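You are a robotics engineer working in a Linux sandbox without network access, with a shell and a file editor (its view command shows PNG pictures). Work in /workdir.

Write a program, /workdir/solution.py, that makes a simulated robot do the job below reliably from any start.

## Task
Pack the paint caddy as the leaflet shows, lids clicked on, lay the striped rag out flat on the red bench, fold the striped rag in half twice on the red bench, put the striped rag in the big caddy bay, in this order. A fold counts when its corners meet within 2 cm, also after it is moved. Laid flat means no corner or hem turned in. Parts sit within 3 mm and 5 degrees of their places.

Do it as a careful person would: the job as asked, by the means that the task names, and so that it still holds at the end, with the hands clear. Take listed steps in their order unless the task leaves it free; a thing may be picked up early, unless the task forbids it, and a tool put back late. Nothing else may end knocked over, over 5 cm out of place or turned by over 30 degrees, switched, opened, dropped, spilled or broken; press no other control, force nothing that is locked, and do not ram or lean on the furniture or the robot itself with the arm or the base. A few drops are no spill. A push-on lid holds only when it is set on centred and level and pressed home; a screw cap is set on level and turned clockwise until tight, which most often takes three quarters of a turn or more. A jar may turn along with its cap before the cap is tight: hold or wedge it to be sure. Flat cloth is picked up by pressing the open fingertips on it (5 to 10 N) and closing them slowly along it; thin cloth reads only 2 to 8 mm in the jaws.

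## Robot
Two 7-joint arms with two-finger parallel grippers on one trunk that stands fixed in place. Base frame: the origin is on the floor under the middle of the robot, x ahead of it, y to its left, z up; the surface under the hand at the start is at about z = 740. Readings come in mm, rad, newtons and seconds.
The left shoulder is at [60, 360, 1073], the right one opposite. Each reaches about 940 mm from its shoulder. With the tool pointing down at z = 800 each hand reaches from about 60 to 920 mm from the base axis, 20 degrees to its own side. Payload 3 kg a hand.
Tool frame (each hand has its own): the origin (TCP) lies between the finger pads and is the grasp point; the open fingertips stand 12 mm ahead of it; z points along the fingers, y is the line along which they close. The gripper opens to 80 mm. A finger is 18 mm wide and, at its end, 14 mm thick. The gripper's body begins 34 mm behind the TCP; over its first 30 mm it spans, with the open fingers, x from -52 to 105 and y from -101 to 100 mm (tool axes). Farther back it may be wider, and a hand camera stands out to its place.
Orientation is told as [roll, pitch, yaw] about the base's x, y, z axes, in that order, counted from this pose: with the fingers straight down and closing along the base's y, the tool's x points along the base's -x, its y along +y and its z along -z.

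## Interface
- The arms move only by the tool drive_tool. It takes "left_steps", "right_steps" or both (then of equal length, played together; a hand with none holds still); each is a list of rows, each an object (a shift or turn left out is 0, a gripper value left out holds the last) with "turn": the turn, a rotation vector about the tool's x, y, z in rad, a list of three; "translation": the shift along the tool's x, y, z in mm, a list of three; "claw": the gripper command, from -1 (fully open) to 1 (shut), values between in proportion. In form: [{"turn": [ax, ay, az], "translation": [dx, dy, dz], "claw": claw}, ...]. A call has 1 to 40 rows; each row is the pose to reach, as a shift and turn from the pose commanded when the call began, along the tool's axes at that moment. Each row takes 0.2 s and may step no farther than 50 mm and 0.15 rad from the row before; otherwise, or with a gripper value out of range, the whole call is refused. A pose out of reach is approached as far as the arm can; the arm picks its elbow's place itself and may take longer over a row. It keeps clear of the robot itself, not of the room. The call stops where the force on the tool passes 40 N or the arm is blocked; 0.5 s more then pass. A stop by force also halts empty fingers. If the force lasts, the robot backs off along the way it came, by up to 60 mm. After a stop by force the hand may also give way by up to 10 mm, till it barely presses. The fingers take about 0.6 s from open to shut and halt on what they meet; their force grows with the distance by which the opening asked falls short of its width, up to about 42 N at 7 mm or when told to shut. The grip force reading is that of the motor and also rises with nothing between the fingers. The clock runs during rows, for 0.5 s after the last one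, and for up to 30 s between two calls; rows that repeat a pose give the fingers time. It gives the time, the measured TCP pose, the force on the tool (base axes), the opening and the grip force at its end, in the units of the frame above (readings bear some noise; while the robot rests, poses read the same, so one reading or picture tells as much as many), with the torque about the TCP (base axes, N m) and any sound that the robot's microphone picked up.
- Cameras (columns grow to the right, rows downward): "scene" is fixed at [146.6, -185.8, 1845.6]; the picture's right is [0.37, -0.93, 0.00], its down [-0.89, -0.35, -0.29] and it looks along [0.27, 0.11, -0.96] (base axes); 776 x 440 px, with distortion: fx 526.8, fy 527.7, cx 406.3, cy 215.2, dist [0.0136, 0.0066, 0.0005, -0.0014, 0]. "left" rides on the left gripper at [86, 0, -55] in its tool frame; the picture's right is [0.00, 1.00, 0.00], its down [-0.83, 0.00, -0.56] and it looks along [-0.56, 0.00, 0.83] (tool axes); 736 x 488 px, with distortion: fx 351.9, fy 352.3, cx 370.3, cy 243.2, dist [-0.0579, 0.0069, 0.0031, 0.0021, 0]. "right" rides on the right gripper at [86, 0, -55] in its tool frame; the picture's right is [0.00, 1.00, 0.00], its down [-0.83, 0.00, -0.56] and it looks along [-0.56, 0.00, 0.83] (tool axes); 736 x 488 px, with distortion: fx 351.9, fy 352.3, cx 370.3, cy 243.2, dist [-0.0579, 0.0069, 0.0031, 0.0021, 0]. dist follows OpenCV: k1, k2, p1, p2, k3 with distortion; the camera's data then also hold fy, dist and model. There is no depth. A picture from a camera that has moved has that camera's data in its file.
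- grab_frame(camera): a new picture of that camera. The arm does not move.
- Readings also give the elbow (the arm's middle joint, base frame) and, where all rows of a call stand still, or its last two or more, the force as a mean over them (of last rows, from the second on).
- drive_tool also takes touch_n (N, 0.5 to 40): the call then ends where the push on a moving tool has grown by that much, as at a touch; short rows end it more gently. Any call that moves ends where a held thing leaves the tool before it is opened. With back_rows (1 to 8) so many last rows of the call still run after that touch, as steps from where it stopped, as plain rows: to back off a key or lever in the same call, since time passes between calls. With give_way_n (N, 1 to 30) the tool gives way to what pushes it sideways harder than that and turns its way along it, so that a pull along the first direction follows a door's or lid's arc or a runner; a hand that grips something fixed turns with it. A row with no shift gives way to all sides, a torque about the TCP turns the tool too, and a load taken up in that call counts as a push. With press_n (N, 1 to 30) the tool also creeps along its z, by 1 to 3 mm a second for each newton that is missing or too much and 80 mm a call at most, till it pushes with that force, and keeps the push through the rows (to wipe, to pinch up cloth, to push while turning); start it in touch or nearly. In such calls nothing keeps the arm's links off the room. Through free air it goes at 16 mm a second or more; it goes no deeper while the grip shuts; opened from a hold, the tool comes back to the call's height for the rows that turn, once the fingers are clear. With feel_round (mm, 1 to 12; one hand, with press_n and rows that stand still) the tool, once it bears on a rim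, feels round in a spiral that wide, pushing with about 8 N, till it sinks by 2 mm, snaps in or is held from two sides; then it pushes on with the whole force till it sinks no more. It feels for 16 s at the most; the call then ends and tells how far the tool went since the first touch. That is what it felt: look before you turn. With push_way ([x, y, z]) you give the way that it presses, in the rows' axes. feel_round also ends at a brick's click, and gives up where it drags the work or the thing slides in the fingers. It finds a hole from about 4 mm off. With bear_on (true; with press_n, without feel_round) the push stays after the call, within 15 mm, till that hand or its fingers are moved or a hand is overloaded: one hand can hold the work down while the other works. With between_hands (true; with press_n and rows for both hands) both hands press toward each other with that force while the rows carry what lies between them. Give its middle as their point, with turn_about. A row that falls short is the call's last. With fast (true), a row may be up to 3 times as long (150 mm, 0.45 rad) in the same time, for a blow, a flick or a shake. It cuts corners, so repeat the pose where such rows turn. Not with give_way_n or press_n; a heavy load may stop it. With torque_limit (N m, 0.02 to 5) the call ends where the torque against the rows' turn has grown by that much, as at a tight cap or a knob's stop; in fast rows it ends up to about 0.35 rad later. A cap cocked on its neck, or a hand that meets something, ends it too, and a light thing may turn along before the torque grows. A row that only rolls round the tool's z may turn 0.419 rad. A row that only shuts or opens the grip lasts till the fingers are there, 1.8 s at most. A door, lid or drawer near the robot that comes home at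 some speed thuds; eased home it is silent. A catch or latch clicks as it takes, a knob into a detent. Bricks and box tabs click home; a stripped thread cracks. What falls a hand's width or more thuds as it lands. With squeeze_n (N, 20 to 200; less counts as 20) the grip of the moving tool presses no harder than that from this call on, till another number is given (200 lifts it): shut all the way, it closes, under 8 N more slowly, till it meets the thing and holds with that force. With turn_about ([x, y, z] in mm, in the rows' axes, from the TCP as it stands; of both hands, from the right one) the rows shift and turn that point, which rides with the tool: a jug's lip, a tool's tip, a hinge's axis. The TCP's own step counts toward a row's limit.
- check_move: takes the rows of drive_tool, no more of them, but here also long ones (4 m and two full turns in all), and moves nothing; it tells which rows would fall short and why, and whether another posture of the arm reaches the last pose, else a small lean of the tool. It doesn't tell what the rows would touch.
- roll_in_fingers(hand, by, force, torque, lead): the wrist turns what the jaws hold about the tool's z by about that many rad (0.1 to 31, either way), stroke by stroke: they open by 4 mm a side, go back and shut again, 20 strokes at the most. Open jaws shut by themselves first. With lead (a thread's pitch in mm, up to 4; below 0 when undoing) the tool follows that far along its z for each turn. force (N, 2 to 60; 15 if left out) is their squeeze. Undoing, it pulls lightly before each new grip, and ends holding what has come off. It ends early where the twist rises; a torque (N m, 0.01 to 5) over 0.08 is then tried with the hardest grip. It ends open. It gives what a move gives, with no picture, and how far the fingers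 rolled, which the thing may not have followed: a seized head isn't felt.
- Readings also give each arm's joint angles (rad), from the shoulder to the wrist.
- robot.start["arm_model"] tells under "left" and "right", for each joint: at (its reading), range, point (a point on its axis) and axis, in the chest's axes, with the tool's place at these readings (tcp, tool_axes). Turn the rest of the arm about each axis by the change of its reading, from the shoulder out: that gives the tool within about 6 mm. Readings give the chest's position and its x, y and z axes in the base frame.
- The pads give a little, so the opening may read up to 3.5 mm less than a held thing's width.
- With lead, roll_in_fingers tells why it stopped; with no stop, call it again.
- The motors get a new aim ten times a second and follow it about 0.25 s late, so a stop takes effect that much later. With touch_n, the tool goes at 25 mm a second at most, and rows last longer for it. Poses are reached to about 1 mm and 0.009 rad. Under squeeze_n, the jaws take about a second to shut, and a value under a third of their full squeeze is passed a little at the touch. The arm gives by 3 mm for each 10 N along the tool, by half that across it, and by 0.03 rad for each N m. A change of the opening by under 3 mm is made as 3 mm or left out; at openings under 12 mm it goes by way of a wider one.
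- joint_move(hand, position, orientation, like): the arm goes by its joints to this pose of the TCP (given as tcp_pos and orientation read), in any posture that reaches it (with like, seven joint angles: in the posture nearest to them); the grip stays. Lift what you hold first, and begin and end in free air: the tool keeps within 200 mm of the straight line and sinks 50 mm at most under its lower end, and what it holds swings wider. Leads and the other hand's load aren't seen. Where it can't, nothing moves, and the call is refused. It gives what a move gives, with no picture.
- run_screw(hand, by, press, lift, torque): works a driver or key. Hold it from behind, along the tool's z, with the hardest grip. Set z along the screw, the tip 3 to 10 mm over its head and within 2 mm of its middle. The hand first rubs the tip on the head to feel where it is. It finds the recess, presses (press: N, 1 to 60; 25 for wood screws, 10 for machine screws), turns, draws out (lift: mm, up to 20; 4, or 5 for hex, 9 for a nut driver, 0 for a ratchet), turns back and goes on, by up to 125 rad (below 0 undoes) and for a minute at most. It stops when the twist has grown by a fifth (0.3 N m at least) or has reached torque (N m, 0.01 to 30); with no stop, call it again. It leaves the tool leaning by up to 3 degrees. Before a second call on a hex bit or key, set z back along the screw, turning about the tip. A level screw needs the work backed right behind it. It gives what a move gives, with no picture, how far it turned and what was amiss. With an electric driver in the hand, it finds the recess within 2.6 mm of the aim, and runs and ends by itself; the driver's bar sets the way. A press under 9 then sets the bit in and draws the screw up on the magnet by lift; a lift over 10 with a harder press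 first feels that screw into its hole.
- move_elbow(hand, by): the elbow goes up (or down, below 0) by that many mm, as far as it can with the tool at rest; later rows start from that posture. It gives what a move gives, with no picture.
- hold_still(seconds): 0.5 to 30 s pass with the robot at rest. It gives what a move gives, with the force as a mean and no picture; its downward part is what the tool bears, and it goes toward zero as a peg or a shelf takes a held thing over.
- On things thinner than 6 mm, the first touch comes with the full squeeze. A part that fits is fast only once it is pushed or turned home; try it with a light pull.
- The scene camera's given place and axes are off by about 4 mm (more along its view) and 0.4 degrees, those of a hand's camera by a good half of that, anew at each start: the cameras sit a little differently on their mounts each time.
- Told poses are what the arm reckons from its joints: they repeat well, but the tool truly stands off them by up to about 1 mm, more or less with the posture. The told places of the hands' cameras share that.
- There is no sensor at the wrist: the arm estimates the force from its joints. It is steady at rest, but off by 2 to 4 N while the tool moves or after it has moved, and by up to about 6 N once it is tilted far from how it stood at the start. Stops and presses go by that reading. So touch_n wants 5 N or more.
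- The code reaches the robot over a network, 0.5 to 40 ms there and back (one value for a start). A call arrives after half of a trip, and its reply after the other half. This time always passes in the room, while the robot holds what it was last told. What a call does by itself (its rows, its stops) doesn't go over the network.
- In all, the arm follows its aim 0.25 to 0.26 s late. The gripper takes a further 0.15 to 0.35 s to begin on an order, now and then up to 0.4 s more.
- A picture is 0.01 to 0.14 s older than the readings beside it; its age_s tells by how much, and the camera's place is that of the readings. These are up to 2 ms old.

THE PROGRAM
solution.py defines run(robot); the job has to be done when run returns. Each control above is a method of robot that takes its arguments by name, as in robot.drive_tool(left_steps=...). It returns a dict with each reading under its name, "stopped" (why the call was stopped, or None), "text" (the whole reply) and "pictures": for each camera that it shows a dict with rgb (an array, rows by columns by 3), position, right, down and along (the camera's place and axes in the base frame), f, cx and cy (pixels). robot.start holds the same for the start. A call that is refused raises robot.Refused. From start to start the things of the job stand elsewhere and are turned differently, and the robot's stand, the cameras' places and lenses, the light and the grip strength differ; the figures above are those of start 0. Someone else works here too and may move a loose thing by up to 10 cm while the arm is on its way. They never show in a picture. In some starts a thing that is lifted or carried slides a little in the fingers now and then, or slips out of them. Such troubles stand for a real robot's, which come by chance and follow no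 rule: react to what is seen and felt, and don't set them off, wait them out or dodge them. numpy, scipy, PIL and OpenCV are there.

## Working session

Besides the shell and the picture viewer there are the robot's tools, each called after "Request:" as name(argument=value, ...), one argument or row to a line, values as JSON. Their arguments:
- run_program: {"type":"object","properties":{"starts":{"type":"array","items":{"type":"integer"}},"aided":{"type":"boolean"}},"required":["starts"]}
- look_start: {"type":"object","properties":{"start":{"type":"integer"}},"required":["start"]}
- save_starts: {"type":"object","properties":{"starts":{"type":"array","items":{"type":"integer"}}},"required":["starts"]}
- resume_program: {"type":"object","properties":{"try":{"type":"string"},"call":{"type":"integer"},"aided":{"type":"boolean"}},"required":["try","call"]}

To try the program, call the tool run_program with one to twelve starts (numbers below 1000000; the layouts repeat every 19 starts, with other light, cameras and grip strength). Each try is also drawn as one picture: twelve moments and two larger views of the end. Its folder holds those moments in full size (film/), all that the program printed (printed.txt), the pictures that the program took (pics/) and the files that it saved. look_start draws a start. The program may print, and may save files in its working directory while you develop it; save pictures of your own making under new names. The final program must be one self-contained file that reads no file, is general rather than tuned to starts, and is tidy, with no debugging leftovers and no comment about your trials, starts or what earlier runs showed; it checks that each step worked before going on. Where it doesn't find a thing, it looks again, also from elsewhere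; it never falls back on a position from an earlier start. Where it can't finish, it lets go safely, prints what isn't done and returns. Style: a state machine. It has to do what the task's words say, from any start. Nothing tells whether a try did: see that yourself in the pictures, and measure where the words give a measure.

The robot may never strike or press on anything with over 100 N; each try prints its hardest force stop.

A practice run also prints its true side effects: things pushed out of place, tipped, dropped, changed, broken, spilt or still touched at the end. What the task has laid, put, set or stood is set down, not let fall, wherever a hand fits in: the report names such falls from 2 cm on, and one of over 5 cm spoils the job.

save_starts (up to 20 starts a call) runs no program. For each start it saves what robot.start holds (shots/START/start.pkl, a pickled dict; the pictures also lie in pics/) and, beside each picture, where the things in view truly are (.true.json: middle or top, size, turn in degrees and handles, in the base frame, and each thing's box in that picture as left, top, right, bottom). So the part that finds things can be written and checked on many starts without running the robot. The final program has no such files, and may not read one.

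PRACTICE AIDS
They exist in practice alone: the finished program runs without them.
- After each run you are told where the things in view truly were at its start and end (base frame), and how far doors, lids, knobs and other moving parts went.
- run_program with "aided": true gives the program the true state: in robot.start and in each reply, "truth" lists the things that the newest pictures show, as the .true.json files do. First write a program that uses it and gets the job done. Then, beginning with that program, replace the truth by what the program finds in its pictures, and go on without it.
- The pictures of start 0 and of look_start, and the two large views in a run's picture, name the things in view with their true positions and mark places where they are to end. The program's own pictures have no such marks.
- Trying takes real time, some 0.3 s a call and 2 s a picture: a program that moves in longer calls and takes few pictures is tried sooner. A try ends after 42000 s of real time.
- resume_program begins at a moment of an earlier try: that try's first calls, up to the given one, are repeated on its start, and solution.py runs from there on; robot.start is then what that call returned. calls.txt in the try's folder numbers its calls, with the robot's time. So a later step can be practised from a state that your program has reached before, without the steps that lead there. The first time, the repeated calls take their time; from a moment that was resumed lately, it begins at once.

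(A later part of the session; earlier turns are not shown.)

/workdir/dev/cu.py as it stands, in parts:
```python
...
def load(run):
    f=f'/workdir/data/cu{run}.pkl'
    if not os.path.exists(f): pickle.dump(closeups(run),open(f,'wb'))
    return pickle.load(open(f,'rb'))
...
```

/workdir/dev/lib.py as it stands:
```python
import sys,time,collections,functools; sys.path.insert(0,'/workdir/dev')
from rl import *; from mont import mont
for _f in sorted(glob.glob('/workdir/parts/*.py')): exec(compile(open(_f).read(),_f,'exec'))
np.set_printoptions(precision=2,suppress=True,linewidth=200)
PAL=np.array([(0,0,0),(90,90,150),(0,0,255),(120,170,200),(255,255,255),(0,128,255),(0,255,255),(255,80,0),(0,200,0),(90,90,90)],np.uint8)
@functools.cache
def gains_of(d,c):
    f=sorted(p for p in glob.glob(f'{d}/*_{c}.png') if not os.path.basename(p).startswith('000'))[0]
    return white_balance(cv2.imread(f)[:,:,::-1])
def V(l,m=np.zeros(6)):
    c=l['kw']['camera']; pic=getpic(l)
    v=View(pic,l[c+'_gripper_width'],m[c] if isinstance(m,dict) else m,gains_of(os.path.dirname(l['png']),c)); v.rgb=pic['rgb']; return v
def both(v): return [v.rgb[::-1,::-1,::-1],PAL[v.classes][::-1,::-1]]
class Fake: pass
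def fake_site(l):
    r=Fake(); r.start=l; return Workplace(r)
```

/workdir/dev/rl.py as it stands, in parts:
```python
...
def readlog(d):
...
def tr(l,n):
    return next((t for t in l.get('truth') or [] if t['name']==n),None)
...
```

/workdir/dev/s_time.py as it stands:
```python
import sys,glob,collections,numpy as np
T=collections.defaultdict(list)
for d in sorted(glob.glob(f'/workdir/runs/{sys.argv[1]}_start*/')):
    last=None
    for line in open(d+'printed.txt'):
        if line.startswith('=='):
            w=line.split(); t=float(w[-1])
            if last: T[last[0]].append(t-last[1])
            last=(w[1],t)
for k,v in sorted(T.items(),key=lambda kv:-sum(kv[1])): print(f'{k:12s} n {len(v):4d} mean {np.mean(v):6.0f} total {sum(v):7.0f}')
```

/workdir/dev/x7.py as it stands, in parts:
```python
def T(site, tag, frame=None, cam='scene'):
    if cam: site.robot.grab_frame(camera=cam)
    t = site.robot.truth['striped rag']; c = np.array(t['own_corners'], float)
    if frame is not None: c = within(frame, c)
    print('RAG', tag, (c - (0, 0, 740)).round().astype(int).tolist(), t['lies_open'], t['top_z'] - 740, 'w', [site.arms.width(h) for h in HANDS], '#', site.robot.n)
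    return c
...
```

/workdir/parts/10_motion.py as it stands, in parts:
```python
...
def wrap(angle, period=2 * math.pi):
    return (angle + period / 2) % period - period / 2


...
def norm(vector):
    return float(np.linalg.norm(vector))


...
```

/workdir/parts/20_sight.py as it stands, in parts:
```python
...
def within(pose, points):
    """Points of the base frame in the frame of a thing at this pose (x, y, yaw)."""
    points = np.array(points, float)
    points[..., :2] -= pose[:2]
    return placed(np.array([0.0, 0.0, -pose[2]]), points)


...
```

View /workdir/view/sp0.png

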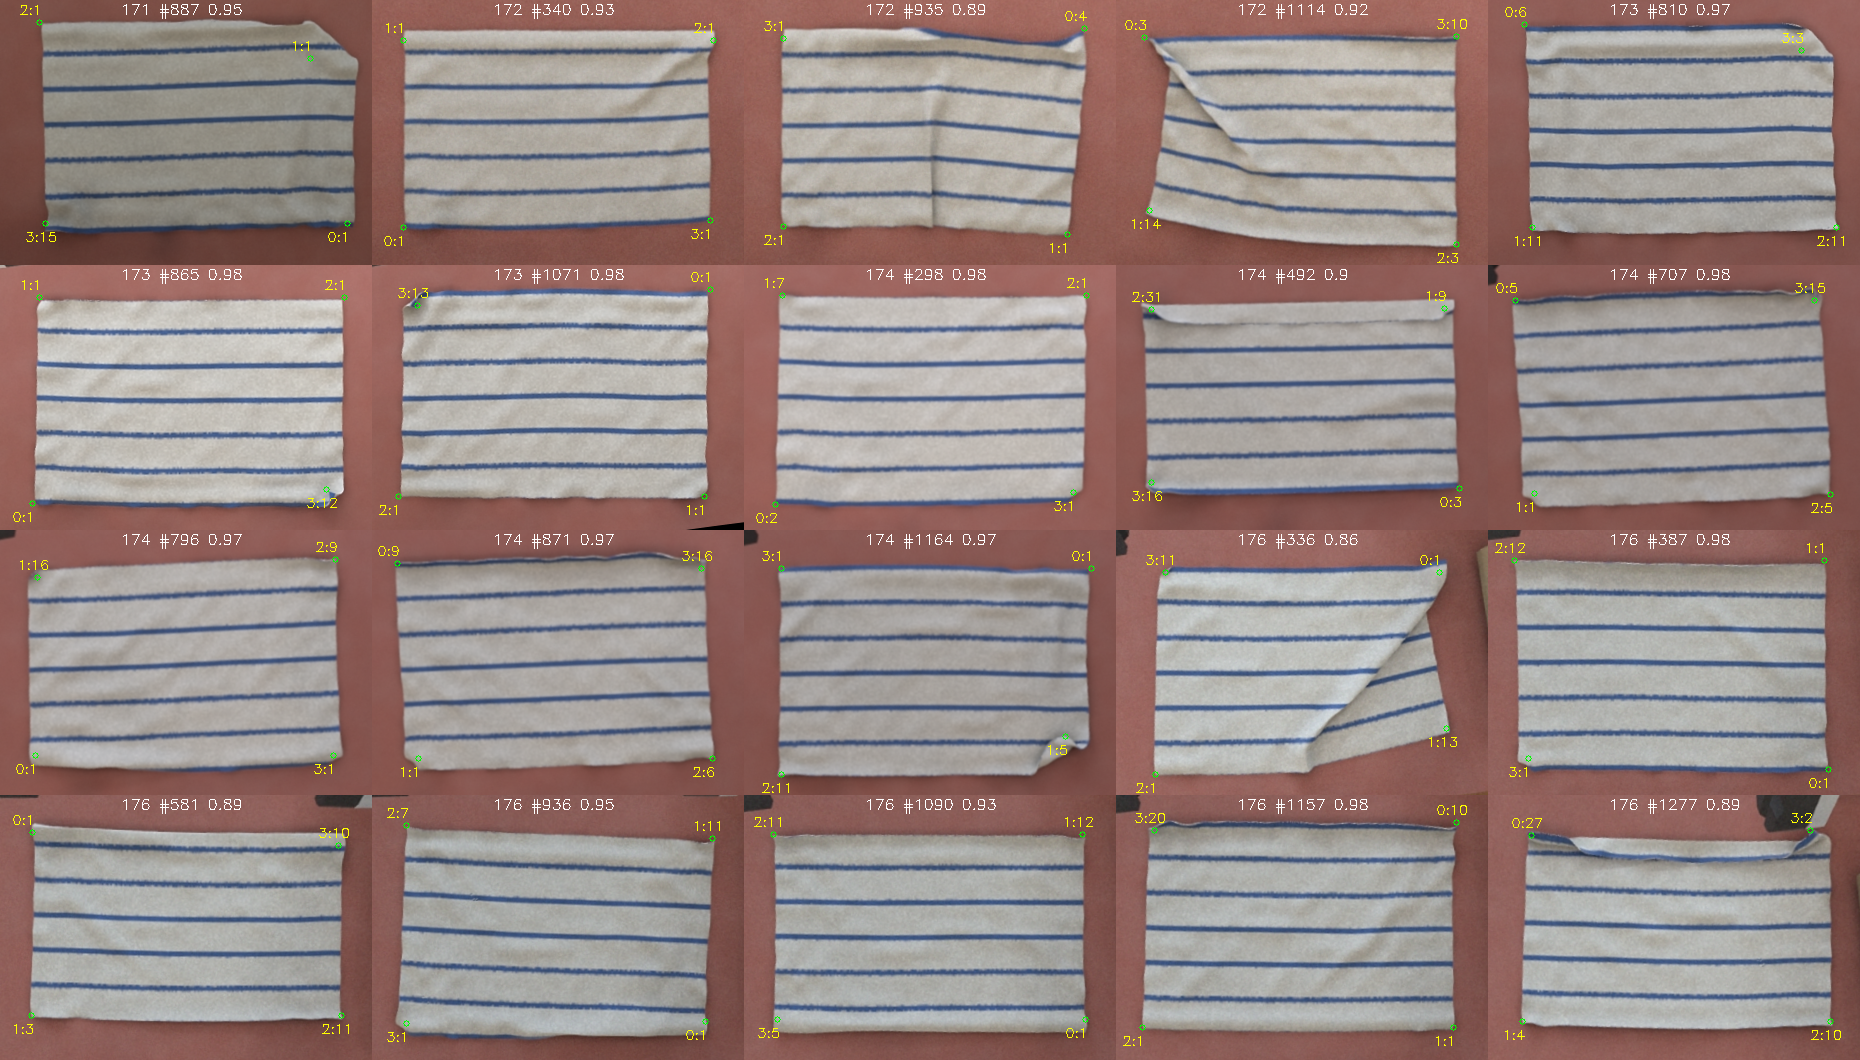

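View /workdir/view/sp1.png

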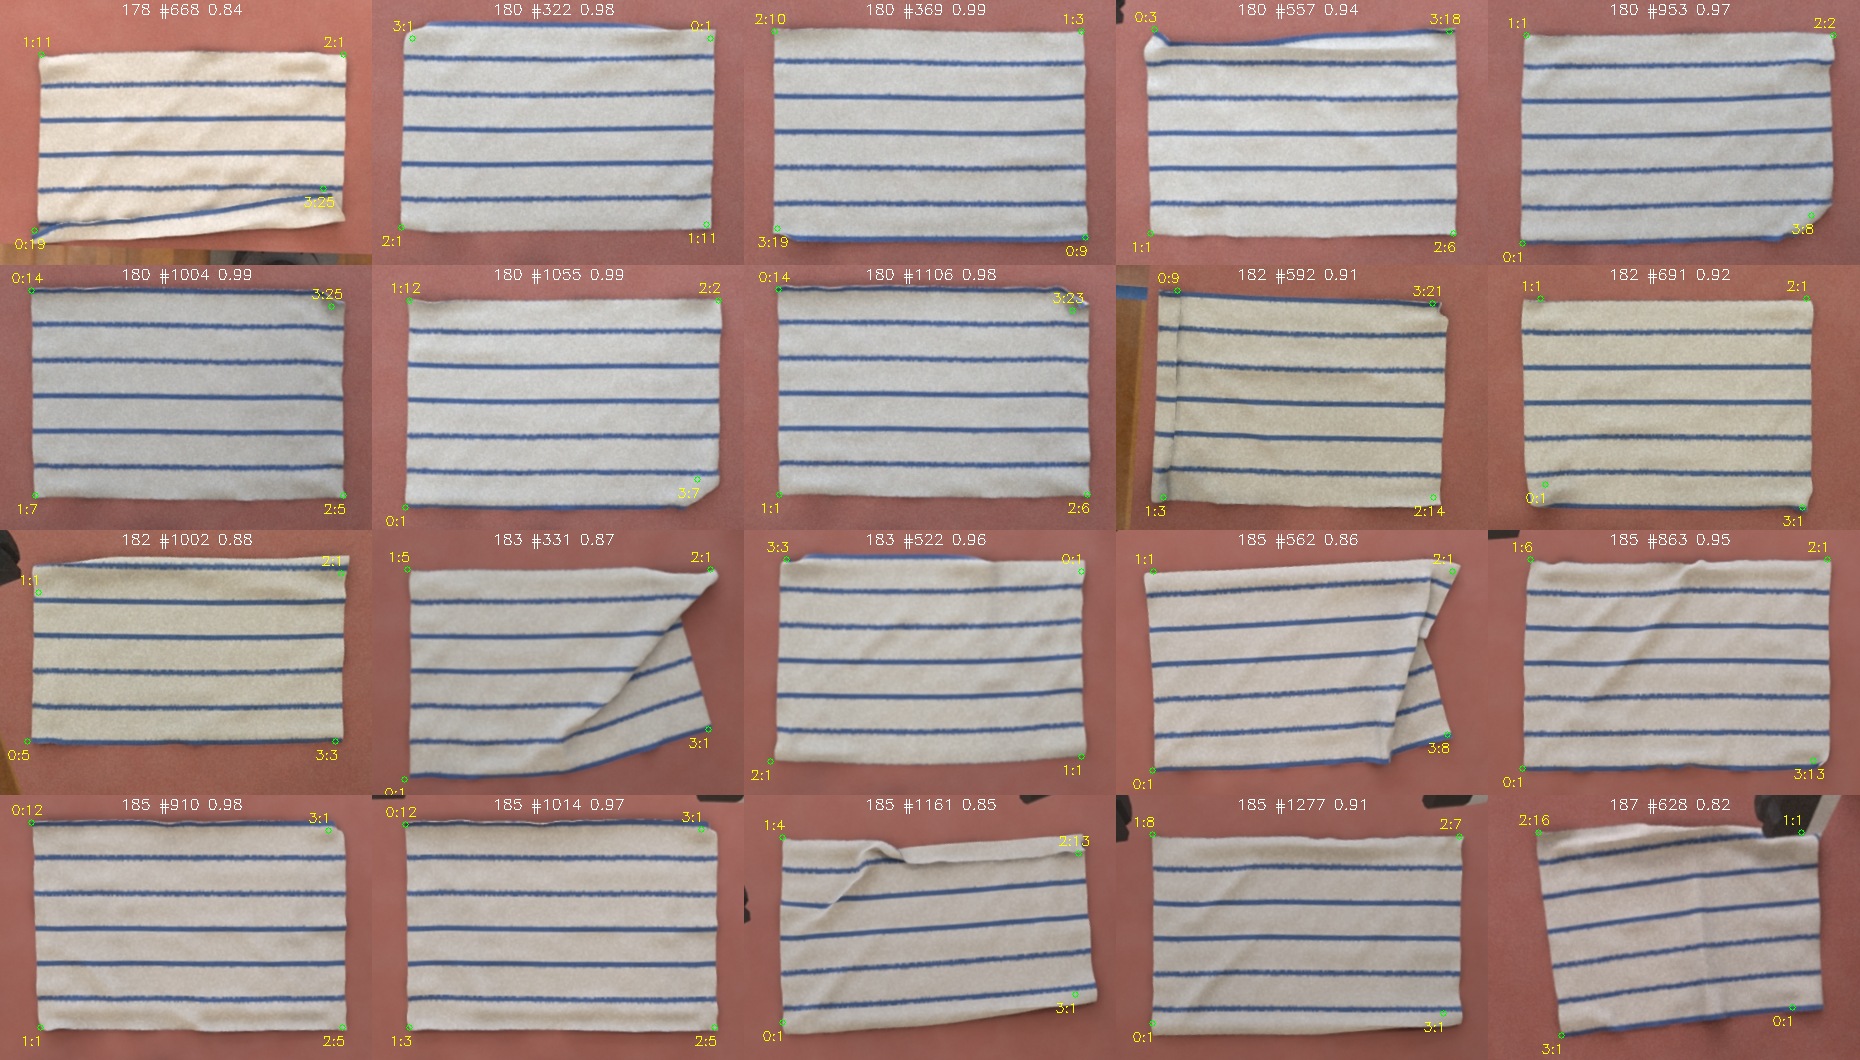

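```bash
cd /workdir/dev; cat e6.py | head -70; python3 - <<'EOF'
from lib import *
d='/workdir/data/059_start180'
L=readlog(d)
for l in L:
    if 975<=l['n']<=1004:
        t=tr(l,'striped rag'); c=np.array(t['own_corners'])[3]
        print(l['n'],l['call'],{k:v for k,v in l['kw'].items() if 'steps' not in k},np.round(l['left_tcp_pos']),np.round(l['right_tcp_pos']),c if 'striped rag' in l['fresh'] else '',(l.get('stopped') or '')[:30])
EOF
```

```text
# ---- dev hooks
_TAB = np.array([[531.0, 46.0], [640.0, 79.0], [627.0, 158.0], [654.0, 35.0], [681.0, 46.0], [681.0, 96.0], [631.0, 196.0], [688.0, 162.0], [731.0, 196.0], [631.0, 46.0], [581.0, 96.0], [581.0, 46.0], [616.0, -42.0], [669.0, 177.0], [631.0, 46.0], [731.0, 196.0], [699.0, 20.0], [679.0, 84.0], [632.0, 85.0]])
_ch = Folder.check_hold
def _check_hold(self):
    for h in self.site.busy: self.site.robot.grab_frame(camera=h)
    _ch(self)
Folder.check_hold = _check_hold
def _true(f, tag, frame=None):
    t = f.site.robot.truth.get('striped rag')
    if t:
        c = np.array(t['own_corners'], float)
        if frame is not None: c = within(frame, c)
        d = c[:, None] - c
        print('TRUE', tag, c.round().astype(int).tolist(), 'xy', round(np.linalg.norm(d[..., :2], axis=2).max()), '3d', round(np.linalg.norm(d, axis=2).max()), t['lies_open'], t['top_z'])
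_ne = Folder.is_neat
def _is_neat(self):
    r = _ne(self); o = self.outline
    print('QUAD', self.folds, r, side_lengths(self.corners).round().tolist(), o.gaps(self.corners).round().tolist(), round(o.area / side_lengths(self.corners).mean(axis=1).prod(), 3), o.bluntness(self.corners).round().tolist())
    if r or self.folds: _true(self, self.folds)
    return r
Folder.is_neat = _is_neat
_rs = run_states
CAP = 5200
def run_states(robot, steps, state):
    def wrap_(k, f):
        def g():
            print('==', k.name, getattr(f.__self__, 'name', ''), round(_tm.time() - robot.t0))
            if _tm.time() - robot.t0 > CAP and k.name not in ('READ_RAG', 'CHECK_BAY', 'STOW_RAG', 'UNCURL_RAG', 'TURN_RAG', 'FOLD_TWICE', 'CENTRE_RAG'): raise RuntimeError('cap')
            return f()
        return g
    if State.READ_RAG in steps: variant(robot)
    else: robot.layout = int(np.linalg.norm(_TAB - robot.truth['striped rag']['centre'][:2], axis=1).argmin()) if 'striped rag' in robot.truth else 0
    return _rs(robot, {k: wrap_(k, f) for k, f in steps.items()}, state)
def variant(robot): pass
975 grab_frame {'camera': 'left'} [720. 336. 855.] [683. -15. 855.] [639. -41. 752.] 
976 grab_frame {'camera': 'right'} [720. 336. 855.] [683. -15. 855.] [639. -41. 752.] 
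977 drive_tool {} [721. 337. 910.] [683. -15. 855.] [639. -41. 752.] 
978 drive_tool {} [721. 336. 910.] [683. -15. 910.] [639. -41. 752.] 
979 drive_tool {} [ 642.  177. 1119.] [ 560. -400. 1071.] [639. -41. 752.] 
980 grab_frame {'camera': 'left'} [ 642.  177. 1119.] [ 560. -400. 1071.] [639. -41. 752.] 
981 drive_tool {} [462.   2. 806.] [ 560. -400. 1071.] [639. -41. 752.] 
982 drive_tool {} [405. -47. 760.] [ 560. -400. 1071.] [639. -41. 752.] 
983 drive_tool {'touch_n': 6} [406. -47. 754.] [ 560. -400. 1071.] [639. -41. 752.] stopped in row 1 (left hand): 
984 drive_tool {} [407. -46. 805.] [ 561. -400. 1071.] [639. -41. 752.] 
985 drive_tool {} [483. 304. 804.] [ 561. -400. 1071.] [639. -41. 752.] 
986 drive_tool {} [434. 360. 760.] [ 561. -400. 1071.] [639. -41. 752.] 
987 drive_tool {'touch_n': 6} [434. 360. 754.] [ 560. -400. 1071.] [639. -41. 752.] stopped in row 1 (left hand): 
988 drive_tool {} [434. 361. 804.] [ 561. -400. 1071.] [639. -41. 752.] 
989 drive_tool {} [630.  -6. 804.] [ 560. -427. 1071.] [639. -41. 752.] 
990 drive_tool {} [680. -63. 759.] [ 560. -427. 1071.] [654. -58. 748.] 
991 drive_tool {'touch_n': 6} [680. -63. 754.] [ 560. -427. 1071.] [654. -56. 747.] stopped in row 1 (left hand): 
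992 drive_tool {} [679. -63. 804.] [ 560. -427. 1071.] [651. -56. 748.] 
993 drive_tool {} [649. 294. 804.] [ 560. -400. 1071.] [651. -56. 748.] 
994 drive_tool {} [706. 343. 759.] [ 560. -400. 1071.] [651. -56. 748.] 
995 drive_tool {'touch_n': 6} [707. 343. 754.] [ 560. -400. 1071.] [651. -56. 748.] stopped in row 1 (left hand): 
996 drive_tool {} [704. 343. 804.] [ 560. -400. 1071.] [651. -56. 748.] 
997 drive_tool {} [ 635.  159. 1124.] [ 560. -400. 1070.] [651. -56. 748.] 
998 grab_frame {'camera': 'left'} [ 635.  159. 1124.] [ 560. -400. 1070.] [651. -56. 748.] 
999 drive_tool {} [624.  -6. 804.] [ 560. -426. 1070.] [651. -56. 748.] 
1000 drive_tool {} [673. -62. 760.] [ 560. -426. 1070.] [679. -78. 747.] 
1001 drive_tool {'touch_n': 6} [674. -62. 754.] [ 560. -426. 1070.] [679. -78. 741.] stopped in row 1 (left hand): 
1002 drive_tool {} [674. -63. 804.] [ 560. -426. 1070.] [658. -61. 765.] 
1003 drive_tool {} [ 642.  153. 1121.] [ 560. -400. 1070.] [658. -61. 765.] 
1004 grab_frame {'camera': 'left'} [ 642.  153. 1121.] [ 560. -400. 1070.] [658. -61. 765.] 
```

```bash
cd /workdir/dev; cat > s_sm.py <<'EOF'
from lib import *
import re
for a in sys.argv[2:]:
    s,n=a.split('#'); n=int(n); d=f'/workdir/data/{sys.argv[1]}_start{s}'
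    L=readlog(d); st={}; cur=''
    for line in open(d+'/printed.txt'):
        if line.startswith('=='): cur=line.split()[1]
        m=re.match(r'\s+#(\d+) ',line)
        if m: st[int(m.group(1))]=cur
    i=n
    while st.get(i)!='SPREAD_RAG': i-=1
    print(a); prev=None
    for l in L:
        if i<l['n']<=n:
            c=np.array(tr(l,'striped rag')['own_corners'])-(0,0,740)
            if l['call']=='grab_frame': print('  look',c.round().astype(int).tolist())
            elif l['kw'].get('touch_n'):
                h='left' if 'left_steps' in l['kw'] else 'right'; p=np.array(l[h+'_tcp_pos']); k=np.linalg.norm(c[:,:2]-p[:2],axis=1).argmin()
                print('    press',h[0],p.round().astype(int),k,c[k].round().astype(int),'z before',round(prev[h+'_tcp_pos'][2],1))
        prev=l
EOF
python3 s_sm.py 059 174#492 173#810 174#1164 180#557 173#865 176#1277
```

```text
174#492
  look [[402, -14, 4], [654, -14, 9], [692, 390, 32], [449, 412, 19]]
    press l [413   8 754] 0 [402 -15   1] z before 759.3
    press l [454 404 754] 3 [443 415  15] z before 761.0
    press l [682 -20 753] 1 [654 -14   9] z before 759.3
    press l [687  56 753] 1 [654 -14   9] z before 759.4
    press l [696 138 753] 1 [654 -14   9] z before 760.2
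    press l [704 220 754] 2 [692 390  32] z before 760.3
    press l [713 301 754] 2 [692 390  32] z before 760.6
    press l [724 376 755] 2 [692 390  32] z before 761.1
  look [[402, -15, 3], [654, -14, 9], [692, 390, 32], [445, 414, 16]]
    press l [682 -18 753] 1 [654 -14   9] z before 759.4
    press l [686  57 753] 1 [654 -14   9] z before 759.9
    press l [692 141 753] 1 [654 -14   9] z before 760.1
    press l [699 224 754] 2 [692 390  32] z before 760.6
    press l [706 307 754] 2 [692 390  32] z before 761.1
    press l [715 383 754] 2 [687 394  31] z before 761.5
  look [[402, -15, 3], [654, -14, 9], [687, 394, 31], [445, 414, 16]]
173#810
  look [[661, 480, 12], [408, 492, 13], [356, 78, 15], [603, 106, 2]]
    press l [363  96 754] 2 [349  77   1] z before 760.0
    press l [416 491 754] 1 [395 504   1] z before 760.8
    press l [634  61 755] 3 [611  97   1] z before 757.9
    press l [640 135 755] 3 [613  99   2] z before 758.8
    press l [650 217 755] 3 [612  99   4] z before 758.6
    press l [660 300 755] 0 [672 478  12] z before 758.3
    press l [672 382 755] 0 [679 477  13] z before 759.2
    press l [684 456 754] 0 [681 480   1] z before 759.1
  look [[681, 480, 6], [397, 492, 11], [362, 68, 11], [612, 99, 4]]
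    press l [641  61 755] 3 [613  97   1] z before 758.3
  look [[681, 480, 6], [397, 492, 11], [362, 68, 11], [613, 97, 3]]
174#1164
  look [[662, -18, 3], [473, 39, 3], [490, 462, 12], [750, 407, 1]]
    press l [389  54 754] 1 [465  63   2] z before 761.2
    press l [408 128 754] 1 [456  80   2] z before 761.0
    press l [425 210 754] 1 [457  78   2] z before 760.2
    press l [443 291 754] 2 [476 458  18] z before 760.2
    press l [460 373 754] 2 [469 459  16] z before 760.9
    press l [473 449 754] 2 [465 462   0] z before 760.3
    press l [655  -2 754] 0 [666 -20   1] z before 760.5
    press l [739 392 754] 3 [752 406   1] z before 759.9
  look [[666, -20, 1], [457, 78, 2], [467, 461, 11], [749, 406, 1]]
    press l [392  49 754] 1 [442  61   5] z before 760.9
  look [[666, -20, 1], [442, 61, 5], [467, 461, 11], [749, 406, 1]]
180#557
  look [[723, 362, 18], [453, 402, 1], [394, -23, 6], [676, -50, 19]]
    press l [409 -14 755] 2 [394 -23   2] z before 762.0
    press l [461 389 754] 1 [448 402   1] z before 760.1
    press l [678 -50 755] 3 [685 -54   2] z before 762.2
    press l [707 194 755] 0 [735 364   9] z before 761.7
    press l [718 278 755] 0 [746 354  12] z before 761.4
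    press l [732 354 755] 0 [769 352   7] z before 759.0
  look [[771, 359, 9], [493, 424, 1], [409, 5, 6], [688, -43, 18]]
  look [[771, 359, 9], [493, 424, 1], [409, 5, 6], [688, -43, 18]]
    press l [734 204 754] 0 [775 361   3] z before 759.0
    press l [751 288 754] 0 [775 359   3] z before 759.5
  look [[775, 360, 3], [497, 423, 1], [411, 8, 6], [689, -44, 18]]
173#865
  look [[401, 546, 1], [683, 501, 5], [638, 81, 1], [391, 152, 3]]
    press l [360 127 755] 3 [365 128   1] z before 758.5
    press l [410 530 754] 0 [401 547   1] z before 758.3
    press l [632  94 755] 2 [639  81   1] z before 758.6
    press l [680 496 755] 1 [689 507   1] z before 759.4
  look [[401, 546, 1], [686, 505, 1], [639, 81, 1], [375, 135, 12]]
    press l [648 103 754] 2 [639  81   1] z before 758.2
    press l [651 178 755] 2 [639  81   1] z before 758.9
  look [[401, 546, 1], [686, 505, 1], [639, 81, 1], [375, 135, 12]]
176#1277
  look [[685, 367, 9], [471, 374, 7], [446, -47, 12], [662, -34, 21]]
    press l [452 -33 754] 2 [442 -47   1] z before 760.2
    press l [476 362 754] 1 [467 386   1] z before 759.9
    press l [726 -49 754] 3 [678 -37  24] z before 760.9
    press l [727  26 753] 3 [706 -38  15] z before 759.2
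    press l [733 108 753] 3 [708 -38  13] z before 759.3
    press l [738 190 755] 0 [740 359   8] z before 759.5
    press l [741 272 755] 0 [740 359   8] z before 758.9
    press l [749 346 755] 0 [760 361   2] z before 759.3
  look [[754, 361, 5], [531, 385, 4], [479, -30, 11], [738, -42, 14]]
  look [[754, 361, 5], [531, 385, 4], [479, -30, 11], [738, -42, 14]]
    press l [755 -56 757] 3 [767 -76   1] z before 760.5
    press l [764  20 756] 3 [770 -74   2] z before 759.9
    press l [773 104 755] 3 [770 -73   2] z before 759.2
    press l [785 187 755] 0 [769 330   9] z before 759.2
    press l [795 270 755] 0 [818 306  26] z before 759.2
    press l [806 346 753] 0 [811 317  27] z before 759.4
  look [[811, 317, 27], [554, 360, 4], [502, -68, 10], [770, -72, 2]]
```

```bash
cd /workdir/dev; cat > s_grip.py <<'EOF'
from lib import *
import re
for d in sorted(glob.glob(f'/workdir/data/{sys.argv[1]}_start*')):
    L=readlog(d); st={}; cur=''
    for line in open(d+'/printed.txt'):
        if line.startswith('=='): cur=line.split()[1]+line.split()[-1]
        m=re.match(r'\s+#(\d+) ',line)
        if m: st[int(m.group(1))]=cur
    out=collections.defaultdict(list)
    D=[l for l in L if l['call']=='drive_tool']
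    for a,b in zip(D,D[1:]):
        s=st.get(a['n'],'')
        if s.startswith('STOW') and a['kw'].get('press_n')==8 and a['kw']['right_steps'][-1].get('claw',0)>0.99 and len(a['kw']['right_steps'])>5:
            out[s].append(f"#{a['n']} z{a['right_tcp_pos'][2]-752:.1f} w{a['right_gripper_width']:.1f}>{b['right_gripper_width']:.1f}")
    for s,v in out.items(): print(d[-3:],' | '.join(v))
EOF
python3 s_grip.py 059; grep -n "grip\|strength" /workdir/runs/059_start171/printed.txt | head -3
```

```text
171 #385 z3.9 w5.1>1.9 | #396 z6.3 w3.8>2.9 | #407 z3.8 w8.6>1.9 | #418 z4.6 w4.8>1.9 | #429 z3.3 w9.6>9.3
171 #642 z4.4 w7.4>1.9 | #653 z4.2 w5.8>0.0 | #664 z3.2 w4.2>1.9 | #675 z3.4 w5.1>1.9 | #686 z3.4 w12.2>11.8
171 #1028 z3.2 w3.5>2.9 | #1039 z3.1 w4.5>2.6 | #1050 z4.4 w5.4>1.9 | #1061 z4.0 w4.8>2.6 | #1072 z3.3 w6.1>4.5
172 #477 z2.5 w4.9>2.3 | #488 z2.5 w6.3>3.4
172 #715 z2.3 w5.7>2.1 | #726 z2.5 w4.4>4.0
173 #612 z2.8 w7.0>5.6
176 #731 z3.1 w4.2>3.8
178 #451 z2.5 w2.3>2.0 | #462 z2.8 w0.0>0.0 | #473 z4.4 w0.0>0.0 | #484 z4.8 w0.0>0.0 | #495 z2.8 w10.7>10.4
178 #810 z3.4 w0.0>0.0 | #821 z2.7 w4.6>4.3
178 #1077 z2.6 w2.6>2.6 | #1088 z2.4 w6.7>4.3
180 #697 z2.8 w3.6>3.4
182 #831 z3.0 w8.4>2.5 | #842 z2.4 w4.5>3.9
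182 #1196 z2.4 w4.8>4.5
183 #656 z2.6 w0.0>0.0 | #667 z3.1 w7.5>3.9
183 #975 z2.6 w3.9>2.1 | #986 z2.6 w4.2>3.9
185 #700 z3.1 w0.0>0.0 | #711 z1.9 w3.4>3.4
187 #442 z3.1 w3.5>3.5
189 #627 z3.1 w2.5>2.2 | #638 z2.8 w5.8>5.8
189 #884 z2.9 w4.0>4.0
```

```bash
cd /workdir; for d in runs/059_start*; do echo $d $(grep -E "^RAG (taut|mid|behind)" $d/printed.txt | sed -E 's/^RAG (\w+).* w \[(.*), (.*)\].*/\1:\2,\3/; s/taut/t/; s/mid/m/; s/behind/b/' | head -16 | tr '\n' ' '); done; cd dev; python3 - <<'EOF'
from lib import *
for s in (171,172,173,178,182,183):
    L=readlog(f'/workdir/data/059_start{s}')
    w=[(round(l['right_gripper_width'],1),round(l['right_finger_force'])) for l in L[300:700] if l['call']=='drive_tool' and l['right_gripper_width']<13 and l['right_finger_force']>10]
    print(s,collections.Counter(w).most_common(8))
EOF
```

```text
runs/059_start171 t:2.2,2.6 m:2.6,2.6 b:6.4,2.9 m:6.4,2.9 t:2.6,10.6 m:3.2,1.9 b:2.6,2.9 m:2.6,2.9 t:2.9,2.9 t:1.9,2.9 m:3.5,3.2 b:4.5,6.4 m:4.5,6.4
runs/059_start172 t:2.5,2.7 t:1.7,2.5 m:2.9,2.9 b:5.1,5.3 m:5.1,5.3 t:2.9,2.5 m:2.9,2.9 b:4.4,4.4 m:4.4,4.4 t:2.7,2.7 t:2.9,2.7 m:2.9,2.1 t:3.0,2.5 t:2.1,2.9 m:2.9,2.9
runs/059_start173 t:1.8,2.1 m:2.8,2.8 t:1.8,4.2 t:3.1,2.8 m:2.4,2.8 b:3.1,4.9 m:3.1,4.9 t:2.8,3.1 t:2.8,1.8 t:2.8,1.8 t:2.8,2.4 t:2.4,2.4 t:2.8,2.4
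runs/059_start174 t:2.8,2.2 t:2.5,2.5 m:2.5,2.8 t:2.2,2.8 t:2.2,3.1 t:11.2,2.8 t:2.8,2.8 t:11.2,2.8 t:2.5,2.5 t:2.8,3.4 t:2.2,5.3 t:2.5,2.5 t:2.5,3.9 t:2.8,3.1
runs/059_start176 t:2.6,4.5 t:2.6,2.6 t:2.6,2.6 m:2.6,2.9 t:2.6,1.9 t:1.9,1.9 m:2.9,2.6 b:3.8,11.8 m:3.8,11.8 t:2.6,2.6 t:2.2,3.2 t:2.6,2.6 t:3.2,4.2 t:1.9,2.2 t:2.2,2.2
runs/059_start178 t:2.9,2.0 m:2.6,2.9 b:3.5,7.0 m:3.5,7.0 t:2.6,2.0 t:2.9,2.6 m:2.0,2.6 b:2.9,10.7 m:2.9,10.7 t:9.9,7.8 m:3.5,2.3 b:3.5,10.4 m:3.5,10.4
runs/059_start180 t:2.3,2.3 t:2.3,2.0 t:2.1,2.0 m:2.3,2.3 t:2.3,2.0 t:2.9,2.0 m:2.9,2.2 b:2.6,4.8 m:2.6,4.8 t:2.0,2.5 t:2.3,2.1 t:2.9,2.3 t:2.3,2.2 t:2.3,2.5
runs/059_start182 t:2.8,2.8 m:2.8,2.5 t:3.1,2.5 t:3.9,2.2 t:3.1,2.5 m:2.8,2.8 b:5.9,3.1 m:3.9,3.1 t:2.8,2.5 t:2.0,2.8 m:2.8,2.5 b:7.0,6.2 m:7.0,6.2
runs/059_start183 t:2.4,3.9 t:3.0,2.4 m:2.4,1.8 t:3.0,2.4 t:2.4,3.0 m:2.4,2.4 b:3.3,4.2 m:3.3,4.2 t:2.4,3.0 t:2.4,3.0 m:2.7,2.7 b:3.0,4.8 m:3.0,4.8
runs/059_start185 t:1.9,4.2 t:2.9,3.2 m:2.9,2.9 t:2.4,2.6 t:2.9,1.9 m:2.7,2.6 b:3.5,2.4 m:3.5,2.4 t:1.9,2.6 t:2.4,2.2 t:1.9,3.2 t:2.6,8.3 t:2.2,4.5 t:2.6,2.9 t:2.6,2.9 t:1.8,3.4
runs/059_start187 t:2.9,2.2 m:2.9,2.0 b:3.5,8.8 m:3.5,8.8 t:2.9,4.4 t:2.9,3.3 t:3.3,1.8 t:2.6,2.4 t:2.9,2.4 t:2.9,5.3 t:2.9,3.5 t:2.2,2.6 t:6.2,2.2
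runs/059_start189 t:2.9,4.3 t:3.2,3.2 t:8.6,9.0 m:2.2,2.5 b:2.5,9.0 m:2.5,9.0 t:8.3,2.5 m:2.9,2.9 b:2.9,7.9 m:2.9,7.9 t:1.8,3.6 t:2.9,3.6 m:1.8,2.5
171 [((0.0, 19), 47), ((1.9, 24), 14), ((0.0, 18), 13), ((0.0, 17), 9), ((2.9, 24), 8), ((2.6, 24), 3), ((7.0, 21), 3), ((11.2, 24), 3)]
172 [((0.0, 19), 33), ((0.0, 20), 16), ((2.5, 26), 12), ((0.0, 18), 4), ((0.0, 21), 3), ((3.4, 26), 3), ((10.4, 26), 3), ((2.3, 26), 2)]
173 [((0.0, 27), 37), ((0.0, 28), 11), ((4.9, 35), 4), ((11.5, 35), 2), ((4.5, 10), 1), ((0.0, 26), 1), ((7.0, 10), 1), ((11.9, 35), 1)]
178 [((0.0, 19), 27), ((0.0, 18), 13), ((2.0, 24), 7), ((2.6, 24), 4), ((6.7, 12), 3), ((11.0, 24), 3), ((4.9, 24), 2), ((0.0, 17), 2)]
182 [((0.0, 17), 10), ((2.5, 25), 9), ((0.0, 18), 4), ((8.7, 21), 1), ((2.5, 26), 1), ((2.5, 24), 1)]
183 [((0.0, 26), 36), ((2.4, 34), 17), ((0.0, 27), 10), ((1.8, 34), 3), ((4.2, 34), 3), ((2.7, 34), 2), ((0.0, 25), 2), ((3.6, 34), 2)]
```

```bash
cd /workdir/dev; sed -i "s#/workdir/runs/#/workdir/data/#" s_stow.py s_q.py s_time.py; python3 s_stow.py 034 041 042 2>&1 | cut -c1-150
```

```text
78.1 x   2  -1   0 y -15   9  -8 z   1   3   1  23 d 28 | None | x   2  -3   0 y -17  14  -1 z   7   9   7  28 d 31
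96.1 x  -3  -9  -4 y   0   7  -2 z   2   5  14  22 d 20 | None | x  -1  -4   1 y   1   3   1 z  10  12  25  29 d 19
96.2 x  -3 -12  -8 y   1  -2  -4 z   3   5  18  17 d 19 | None | x  -1  -5  -4 y   1  -2  -3 z  12  14  27  28 d 17
96.3 x -10 -12  -7 y  -7   0  -4 z   1   6  10  16 d 17 | None | x  -7  -6  -4 y  -3   2  -2 z   7  15  18  26 d 20
96.4 x   1  -2  15 y -12 -12  -7 z   1   3   7  38 d 41 | None | x   6   0  20 y -10  -2 -10 z  13  19  20  44 d 38
104.1 x  -6  -8   0 y  -8  -2   1 z   1   4   9   6 d 11 | None | x  -6  -5  -3 y  -7   0   1 z   7   9  14  15 d 10
104.2 x  -7  -6  17 y  -4   6 -14 z   2   1  11  15 d 31 | None | x  -5  -3  21 y  -4   3 -15 z   8   7  20  20 d 31
104.3 x -17 -15  -6 y  15  11  19 z   2  11  22  13 d 27 | None | x -15  -6  28 y  13   8  32 z   9  22  34   7 d 50
114.1 x -12 -15  -9 y   1   4   2 z   1   4  16  16 d 22 | None | x  -8  -5  -1 y   2   6   5 z   8  10  21  25 d 18
114.2 x  -3 -19  -4 y  -4   0  -7 z   1   1   1  25 d 29 | None | x  -3 -12  10 y  -5  -7  -6 z   7  15  38  32 d 34
114.4 x   4  -9   5 y   3   2  -2 z   6   6  19   9 d 18 | None | x   2   0   8 y   8  10  17 z  21  20  34  16 d 21
117.1 x  -6  -6   2 y  -6   2  -3 z   2   2   2  18 d 19 | None | x  -4  -5   1 y  -6   2  -2 z   7   9   9  25 d 18
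119.1 x -10  -9  -3 y  -3   4  -4 z   1   1  13  19 d 19 | None | x  -6  -3   0 y  -2   5   1 z   7   8  20  26 d 19
119.2 x  -8 -12   8 y  -9  -5  -5 z   1   1   2  11 d 22 | None | x  -8  -8   0 y  -7  -5  -3 z   7   7   9  15 d 12
120.1 x -25 -37 -23 y  12  11  13 z   1   2   5  15 d 39 | None | x  -7 -20   3 y   2   2   6 z   7  10  19  23 d 24
120.3 x -12  -7  -6 y  -5   3  -2 z   1   4   1  15 d 15 | None | x -11  -7  -8 y  -3   5   3 z   7   9   7  20 d 16
120.4 x   4 -21  -9 y   3  -3  -6 z   4   4  14  14 d 28 | None | x   2 -22   2 y   3   0  -7 z   8   9  21  27 d 27
125.1 x  -3  25   6 y   0   9   3 z   1   4  10  23 d 30 | None | x  -1  27  16 y   0   9   0 z   7  12  18  44 d 40
125.2 x  -5  -1   6 y  -1   1  -5 z   1   8  18  20 d 21 | None | x  -3   3  30 y  -1  -1   1 z   7  17  30  24 d 34
127.1 x  -9  -2   6 y  -2   3   2 z   1   3   6   6 d 16 | None | x  -9  -2   5 y  -1   3   2 z   1   3   6   6 d 15
127.1 x  -9  -2   6 y  -2   2   2 z   1   3   6   6 d 16 | None | x   0   4  69 y   7   8  28 z  15  24  19   7 d 75
127.2 x  -7   3   8 y -11   6   2 z   3  10   2  13 d 21 | None | x  -6   1   4 y  -7   8   4 z   8  14   7  18 d 18
127.3 x  -1   0   9 y   0   8   0 z   1  12  14  11 d 15 | None | x  -2  -2   5 y   1   7  -5 z   7  15  17  20 d 15
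130.1 x  -5  13   9 y  -3  20   9 z   1   4   7  12 d 29 | None | x  -5  12   5 y  -2  18   9 z   7  10  12  16 d 26
133.1 x   0   5  20 y  -7  -1  14 z   1   2  17   2 d 29 | 20.0 w12.0 | x   4  14  31 y  -7  -1  13 z   7   9  22   7 d 34
135.1 x  -2 -15  -2 y   6  -5   1 z   2   5  10   6 d 18 |  9.0 w3.9 | x  -2 -12  -6 y   5  -5   2 z  10  13  18  16 d 15
135.2 x  -2  -6   3 y   2  12   6 z   1   3   1   8 d 13 | 20.0 w7.3 | x   1   6  23 y   1  11  13 z  10  12   8  17 d 27
137.1 x  -1  -2   8 y  -3   2   5 z   1   2   3   6 d 13 | 20.0 w3.0 | x  -2  -2  18 y  -3  -1  -6 z   9  10  11  15 d 21
139.1 x  -3 -12   2 y   4   7  12 z   1   2   3   5 d 15 |  9.0 w5.0 | x  -2  -7   0 y   3   6   8 z   7  11  12  17 d 13
139.3 x  12   9  13 y   6 -11  15 z   5   4   5   8 d 26 | 20.0 w11.6 | x  14  10  22 y   4 -10  16 z  14   9  11  13 d 29
140.1 x   0  -2  15 y -14   5   9 z   1   3   5   4 d 27 | 20.0 w8.4 | x   1   3  20 y -12   6   9 z   7   9  13  10 d 28
140.3 x   2 -15   4 y  -2 -26   6 z   4   5   6   2 d 37 | 20.0 w2.3 | x   3 -13   8 y  -1 -25   6 z  10  11  11  13 d 37
141.1 x  -3  -1  11 y  -4   4   7 z   2   7   5   5 d 18 | 20.0 w11.1 | x   0   2  18 y  -2   5   9 z  10  13  12  11 d 21
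143.1 x  -1  -4   5 y   3  14  13 z   5   7  12  13 d 16 |  9.0 w4.2 | x   0  -1   2 y   4  14  13 z  12  14  16  22 d 17
145.1 x  -2  -2   7 y  -2   3   8 z   1   2  14  12 d 17 |  9.0 w4.2 | x  -1  -2  -2 y  -3   4   7 z   8   9  19  21 d 16
146.1 x   2 -24  -2 y   3  -4  -3 z   1   3  11  19 d 28 | 20.0 w3.4 | x   6 -21   0 y   5   1   4 z   7   9  16  24 d 28
146.2 x   5   0  26 y   3   1  11 z   4   4  16  11 d 29 |  9.0 w3.4 | x   5   5  24 y   5   3  12 z  13  12  24  16 d 27
148.1 x   1  -5   2 y   0   7   6 z   1   5   8  12 d 13 |  9.0 w3.9 | x  -1  -4  -3 y  -1   5   3 z   7  13  15  18 d 12
148.2 x  -3   1  11 y -12   6   8 z   1  10   9  15 d 25 | 20.0 w10.1 | x   3   7  24 y -11   6   4 z   7  19  16  26 d 31
148.3 x  -4  -1  17 y  -5   7   0 z   3   6   3  18 d 25 |  9.0 w3.5 | x  -5  -6   8 y  -3  10   0 z   9  10   7  26 d 26
150.2 x  -3 -10  -4 y  -4  -4  -3 z   1   3   6   8 d 12 |  9.0 w4.2 | x  -1  -7  -5 y  -4  -2  -3 z   7   9  12  14 d  9
151.1 x  -4  -7   5 y -10   6  10 z   3   7   5   4 d 22 |  9.0 w4.2 | x  -2   0  34 y  -6   9  32 z  12  15  11   7 d 53
151.2 x   7  21   8 y   9   6  16 z  10   6   6   5 d 22 |  9.0 w3.4 | x   7  27  16 y  11   8  25 z  24  14  12  11 d 32
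153.1 x  -2 -25 -26 y   1 -29 -21 z   6   8  14   5 d 39 | 20.0 w2.9 | x  -3 -20 -15 y   0 -33 -22 z  14  16  19  20 d 39
155.2 x   5  -7   9 y  18  21  15 z   4   1   6  23 d 26 | 20.0 w8.0 | x   2  -6  17 y  13  16   9 z  10   9  14  32 d 30
155.3 x   6  -8  16 y  21  14  20 z   6   1  10   8 d 26 |  9.0 w3.8 | x   5  -2  20 y  21  15  21 z  17  11  23  21 d 29
156.2 x  -3 -13  -4 y  -3  -7 -11 z   1   2   1  12 d 16 |  9.0 w3.9 | x  -2  -8  -6 y  -2  -6  -9 z   7   8   8  18 d 15
157.1 x  -7  -3   5 y  -9  -6  -8 z   1   2   5   7 d 13 | 20.0 w3.8 | x  -1  11  20 y  -8 -10 -24 z   7  11  13  13 d 32
157.3 x  -4  -7   8 y   1   0   0 z   1   2   7  14 d 17 | 20.0 w4.0 | x   0  -1  17 y  -1  -3  -9 z   7   9  15  20 d 23
158.2 x  11 -12   5 y   2  -1  -1 z   1   2   6   6 d 24 | 20.0 w3.2 | x   8 -13   4 y   3   0 -22 z   7   8  14  13 d 28
162.3 x  -2 -14  -1 y  -1  -3  -7 z   1   1   6  16 d 17 |  9.0 w4.4 | x  -1 -10   1 y  -1  -5  -7 z   7   8  16  24 d 18
165.1 x  -7  -9  -5 y -10 -10 -13 z   3   4   7  16 d 19 | 20.0 w10.6 | x  -1   2  19 y  -7  -6 -10 z  14  14  19  23 d 23
168.1 x  -3  -9   2 y  -4  -7 -13 z   1   1   7  13 d 18 | 20.0 w4.3 | x   1   1  17 y  -1  -3  -5 z   7   9  14  20 d 22
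168.2 x   0  -9   3 y  -3  -9 -16 z   2   4   5  18 d 23 | 20.0 w9.9 | x  -1 -10   8 y  -2 -10 -13 z   7   9  16  26 d 24
168.4 x   0 -14  -3 y  -2 -10  -6 z   1   3   9   9 d 19 |  9.0 w3.7 | x  -1 -15  -9 y  -1  -7  -6 z   7  10  15  18 d 18
169.1 x  -7 -18 -12 y  -2  -8 -11 z   1   2   1  13 d 20 |  9.0 w3.7 | x  -5 -12  -9 y   0  -7  -8 z   7   8   9  20 d 18
169.6 x  14 -11  -6 y -11   4  -3 z   1   3   7  15 d 29 | 20.0 w3.7 | x  15 -12  -2 y -11   5   3 z   7   8  16  23 d 32
```

```bash
cd /workdir/dev; cat > s_grip2.py <<'EOF'
from lib import *
import re
for d in sorted(glob.glob(f'/workdir/data/{sys.argv[1]}_start*')):
    L=readlog(d); st={}; cur=''; N={l['n']:l for l in L}
    for line in open(d+'/printed.txt'):
        if line.startswith('=='): cur=line.split()[1]+line.split()[-1]
        m=re.match(r'\s+#(\d+) ',line)
        if m: st[int(m.group(1))]=cur
    site=pickle.load(open(d+'/site.pkl','rb')) if os.path.exists(d+'/site.pkl') else None
    D=[l for l in L if l['call']=='drive_tool']; last=''
    def rel(l):
        c=np.array(tr(l,'striped rag')['own_corners'],float); c=c[order]
        return within(fr,c)-within(fr,c[0])*(1,1,0)-(0,0,740)
    for i,(a,b) in enumerate(zip(D,D[1:])):
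        s=st.get(a['n'],'')
        if s.startswith('STOW') and a['kw'].get('press_n')==8 and a['kw']['right_steps'][-1].get('claw',0)>0.99 and len(a['kw']['right_steps'])>5:
            if s!=last:
                c=np.array(tr(D[i-3],'striped rag')['own_corners'],float); order=np.arange(4)
                t=tr(a,'paint caddy'); fr=np.array([0,0,wrap(np.radians(t['turn']) if 'turn' in t else 0,np.pi/2)-np.pi/2]); order=np.argsort(c[:,2]+0.0)
                print(d[-3:],'start',' '.join('%3d'%v for v in rel(D[i-3]).T.ravel()))
            last=s; k=D[i+5]
            print(f"    w{a['right_gripper_width']:.1f}>{b['right_gripper_width']:.1f}".ljust(15),' '.join('%3d'%v for v in rel(k if b['right_gripper_width']<3 else b).T.ravel()))
EOF
python3 s_grip2.py 059 | head -60
```

```text
171 start   0  -2   7   0   0  -5  -2   0   2   3  13  14
    w5.1>1.9      0  -2  20   0   0  -5   1   0   3   3  17  15
    w3.8>2.9      0  -2  21   1   0  -4   1   0   3   3  17  15
    w8.6>1.9      0  -3  20   0   0  -5   0  -1   3   3  17  15
    w4.8>1.9      0  -3  19   0   0  -5  -1  -1   3   3  16  15
    w9.6>9.3      0  -3  25  -1   0  -5  -3  -2   3   4  20  15
171 start   0   2 -13  17   0   8   5   8   3   3  10  17
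    w7.4>1.9      0   2 -13  19   0   7   5   6   3   3  10  17
    w5.8>0.0      0   1 -14  18   0   7   5   7   3   3  11  17
    w4.2>1.9      0   2 -13  19   0   7   6   6   3   3  10  17
    w5.1>1.9      0   3 -12  20   0   7   6   3   4   3  11  17
    w12.2>11.8    0   3 -12  19   0   7   7   2   3   2   9  17
171 start   0   3  -7   0   0  21  23   4   1   2  10  17
    w3.5>2.9      0   4  -7   0   0  21  23   5   1   2  10  16
    w4.5>2.6      0   4  -7   2   0  21  23   4   1   2  10  17
    w5.4>1.9      0   4  -7   3   0  21  23   2   1   2  11  17
    w4.8>2.6      0   6  -5   4   0  21  23   2   1   2  11  17
    w6.1>4.5      0   3  -8   3   0  21  23   1   1   2  11  16
172 start   0  -4  -3 -15   0   0   2  -2   1   2   6   9
    w4.9>2.3      0  -5  -6 -16   0  -1   2  -1   1   2   6   8
    w6.3>3.4      0  -4  -5 -16   0  -1   2  -2   1   2   5   8
172 start   0  -1  -1 -12   0  -1   3  -2   1   2   4  11
    w5.7>2.1      0  -1  -2 -13   0  -2   2  -3   1   2   4  11
    w4.4>4.0      0  -1  -1 -13   0  -1   3  -2   1   2   4  11
173 start   0 -11  -1   1   0   1  -7  -2   1   2   2  13
    w7.0>5.6      0 -10  -1   1   0   3  -6  -1   1   2   2  12
176 start   0   6  -6   2   0   5   2  -2   1   2   3  12
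    w4.2>3.8      0   6  -4   3   0   5   1  -2   1   2   3  12
178 start   0  25  24  11   0   2   8   2   1   1   4   5
    w2.3>2.0      0  26  25  13   0   1   6   1   1   1   4   4
    w0.0>0.0      0  26  25  13   0   2   7   2   1   1   4   4
    w0.0>0.0      0  26  24  13   0   1   7   1   1   1   4   4
    w0.0>0.0      0  26  25  13   0   0   6   1   1   1   4   4
    w10.7>10.4    0  26  24  13   0   1   7   1   1   1   3   3
178 start   0  -3  -7   5   0   5   8   5   1   3   5   7
    w0.0>0.0      0  -3  -6   6   0   4   8   4   1   3   6   7
    w4.6>4.3      0  -3  -6   5   0   5   8   5   1   3   6   7
178 start   0   1 -10   5   0  -3   6   0   1   3   4  16
    w2.6>2.6      0   1 -11   4   0  -3   6   0   1   3   5  16
    w6.7>4.3      0   1 -11   4   0  -3   5  -1   1   3   5  16
180 start   0 -11  -2  -1   0   0  -1   1   1   3   3   8
    w3.6>3.4      0  -8  -1   1   0   0   0   1   1   4   4   9
182 start   0  -1  -6  13   0  -1  -4   7   2   3  11  17
    w8.4>2.5      0  -1  -4  30   0  -2  -3  15   2   3  11  13
    w4.5>3.9      0  -1  -3  29   0  -2  -4  16   2   3  11  13
182 start   0   0   2  -7   0   0   1  -2   1   3   8  15
    w4.8>4.5      0   0   2  -6   0   0   2  -3   1   3   9  15
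183 start   0  -4 -11   1   0   2  -1  -8   1   2   7   8
    w0.0>0.0      0  -4 -10   3   0   3  -1  -8   1   3   9   8
    w7.5>3.9      0  -4  -9   4   0   2  -2  -8   1   3   9   8
183 start   0  -2 -17   5   0   2  -7  -3   1   3   7  17
    w3.9>2.1      0  -1 -19   2   0   2  -7  -4   1   4   7  17
    w4.2>3.9      0  -2 -19   1   0   2  -7  -4   1   4   7  17
185 start   0   7  13  14   0   3 -19   0   1   3   5   8
    w0.0>0.0      0   6  14  14   0   3 -19   0   1   2   5   8
    w3.4>3.4      0   6  13  14   0   2 -20   0   1   2   5   8
187 start   0   3   1   5   0   9  11  11   1   1   3   5
    w3.5>3.5      0   3   0   4   0   9  10  11   1   1   2   5
189 start   0   5  -1  13   0  11  10  10   2   4   5   8
    w2.5>2.2      0   6   0  19   0  10  10   0   2   4   6  10
```

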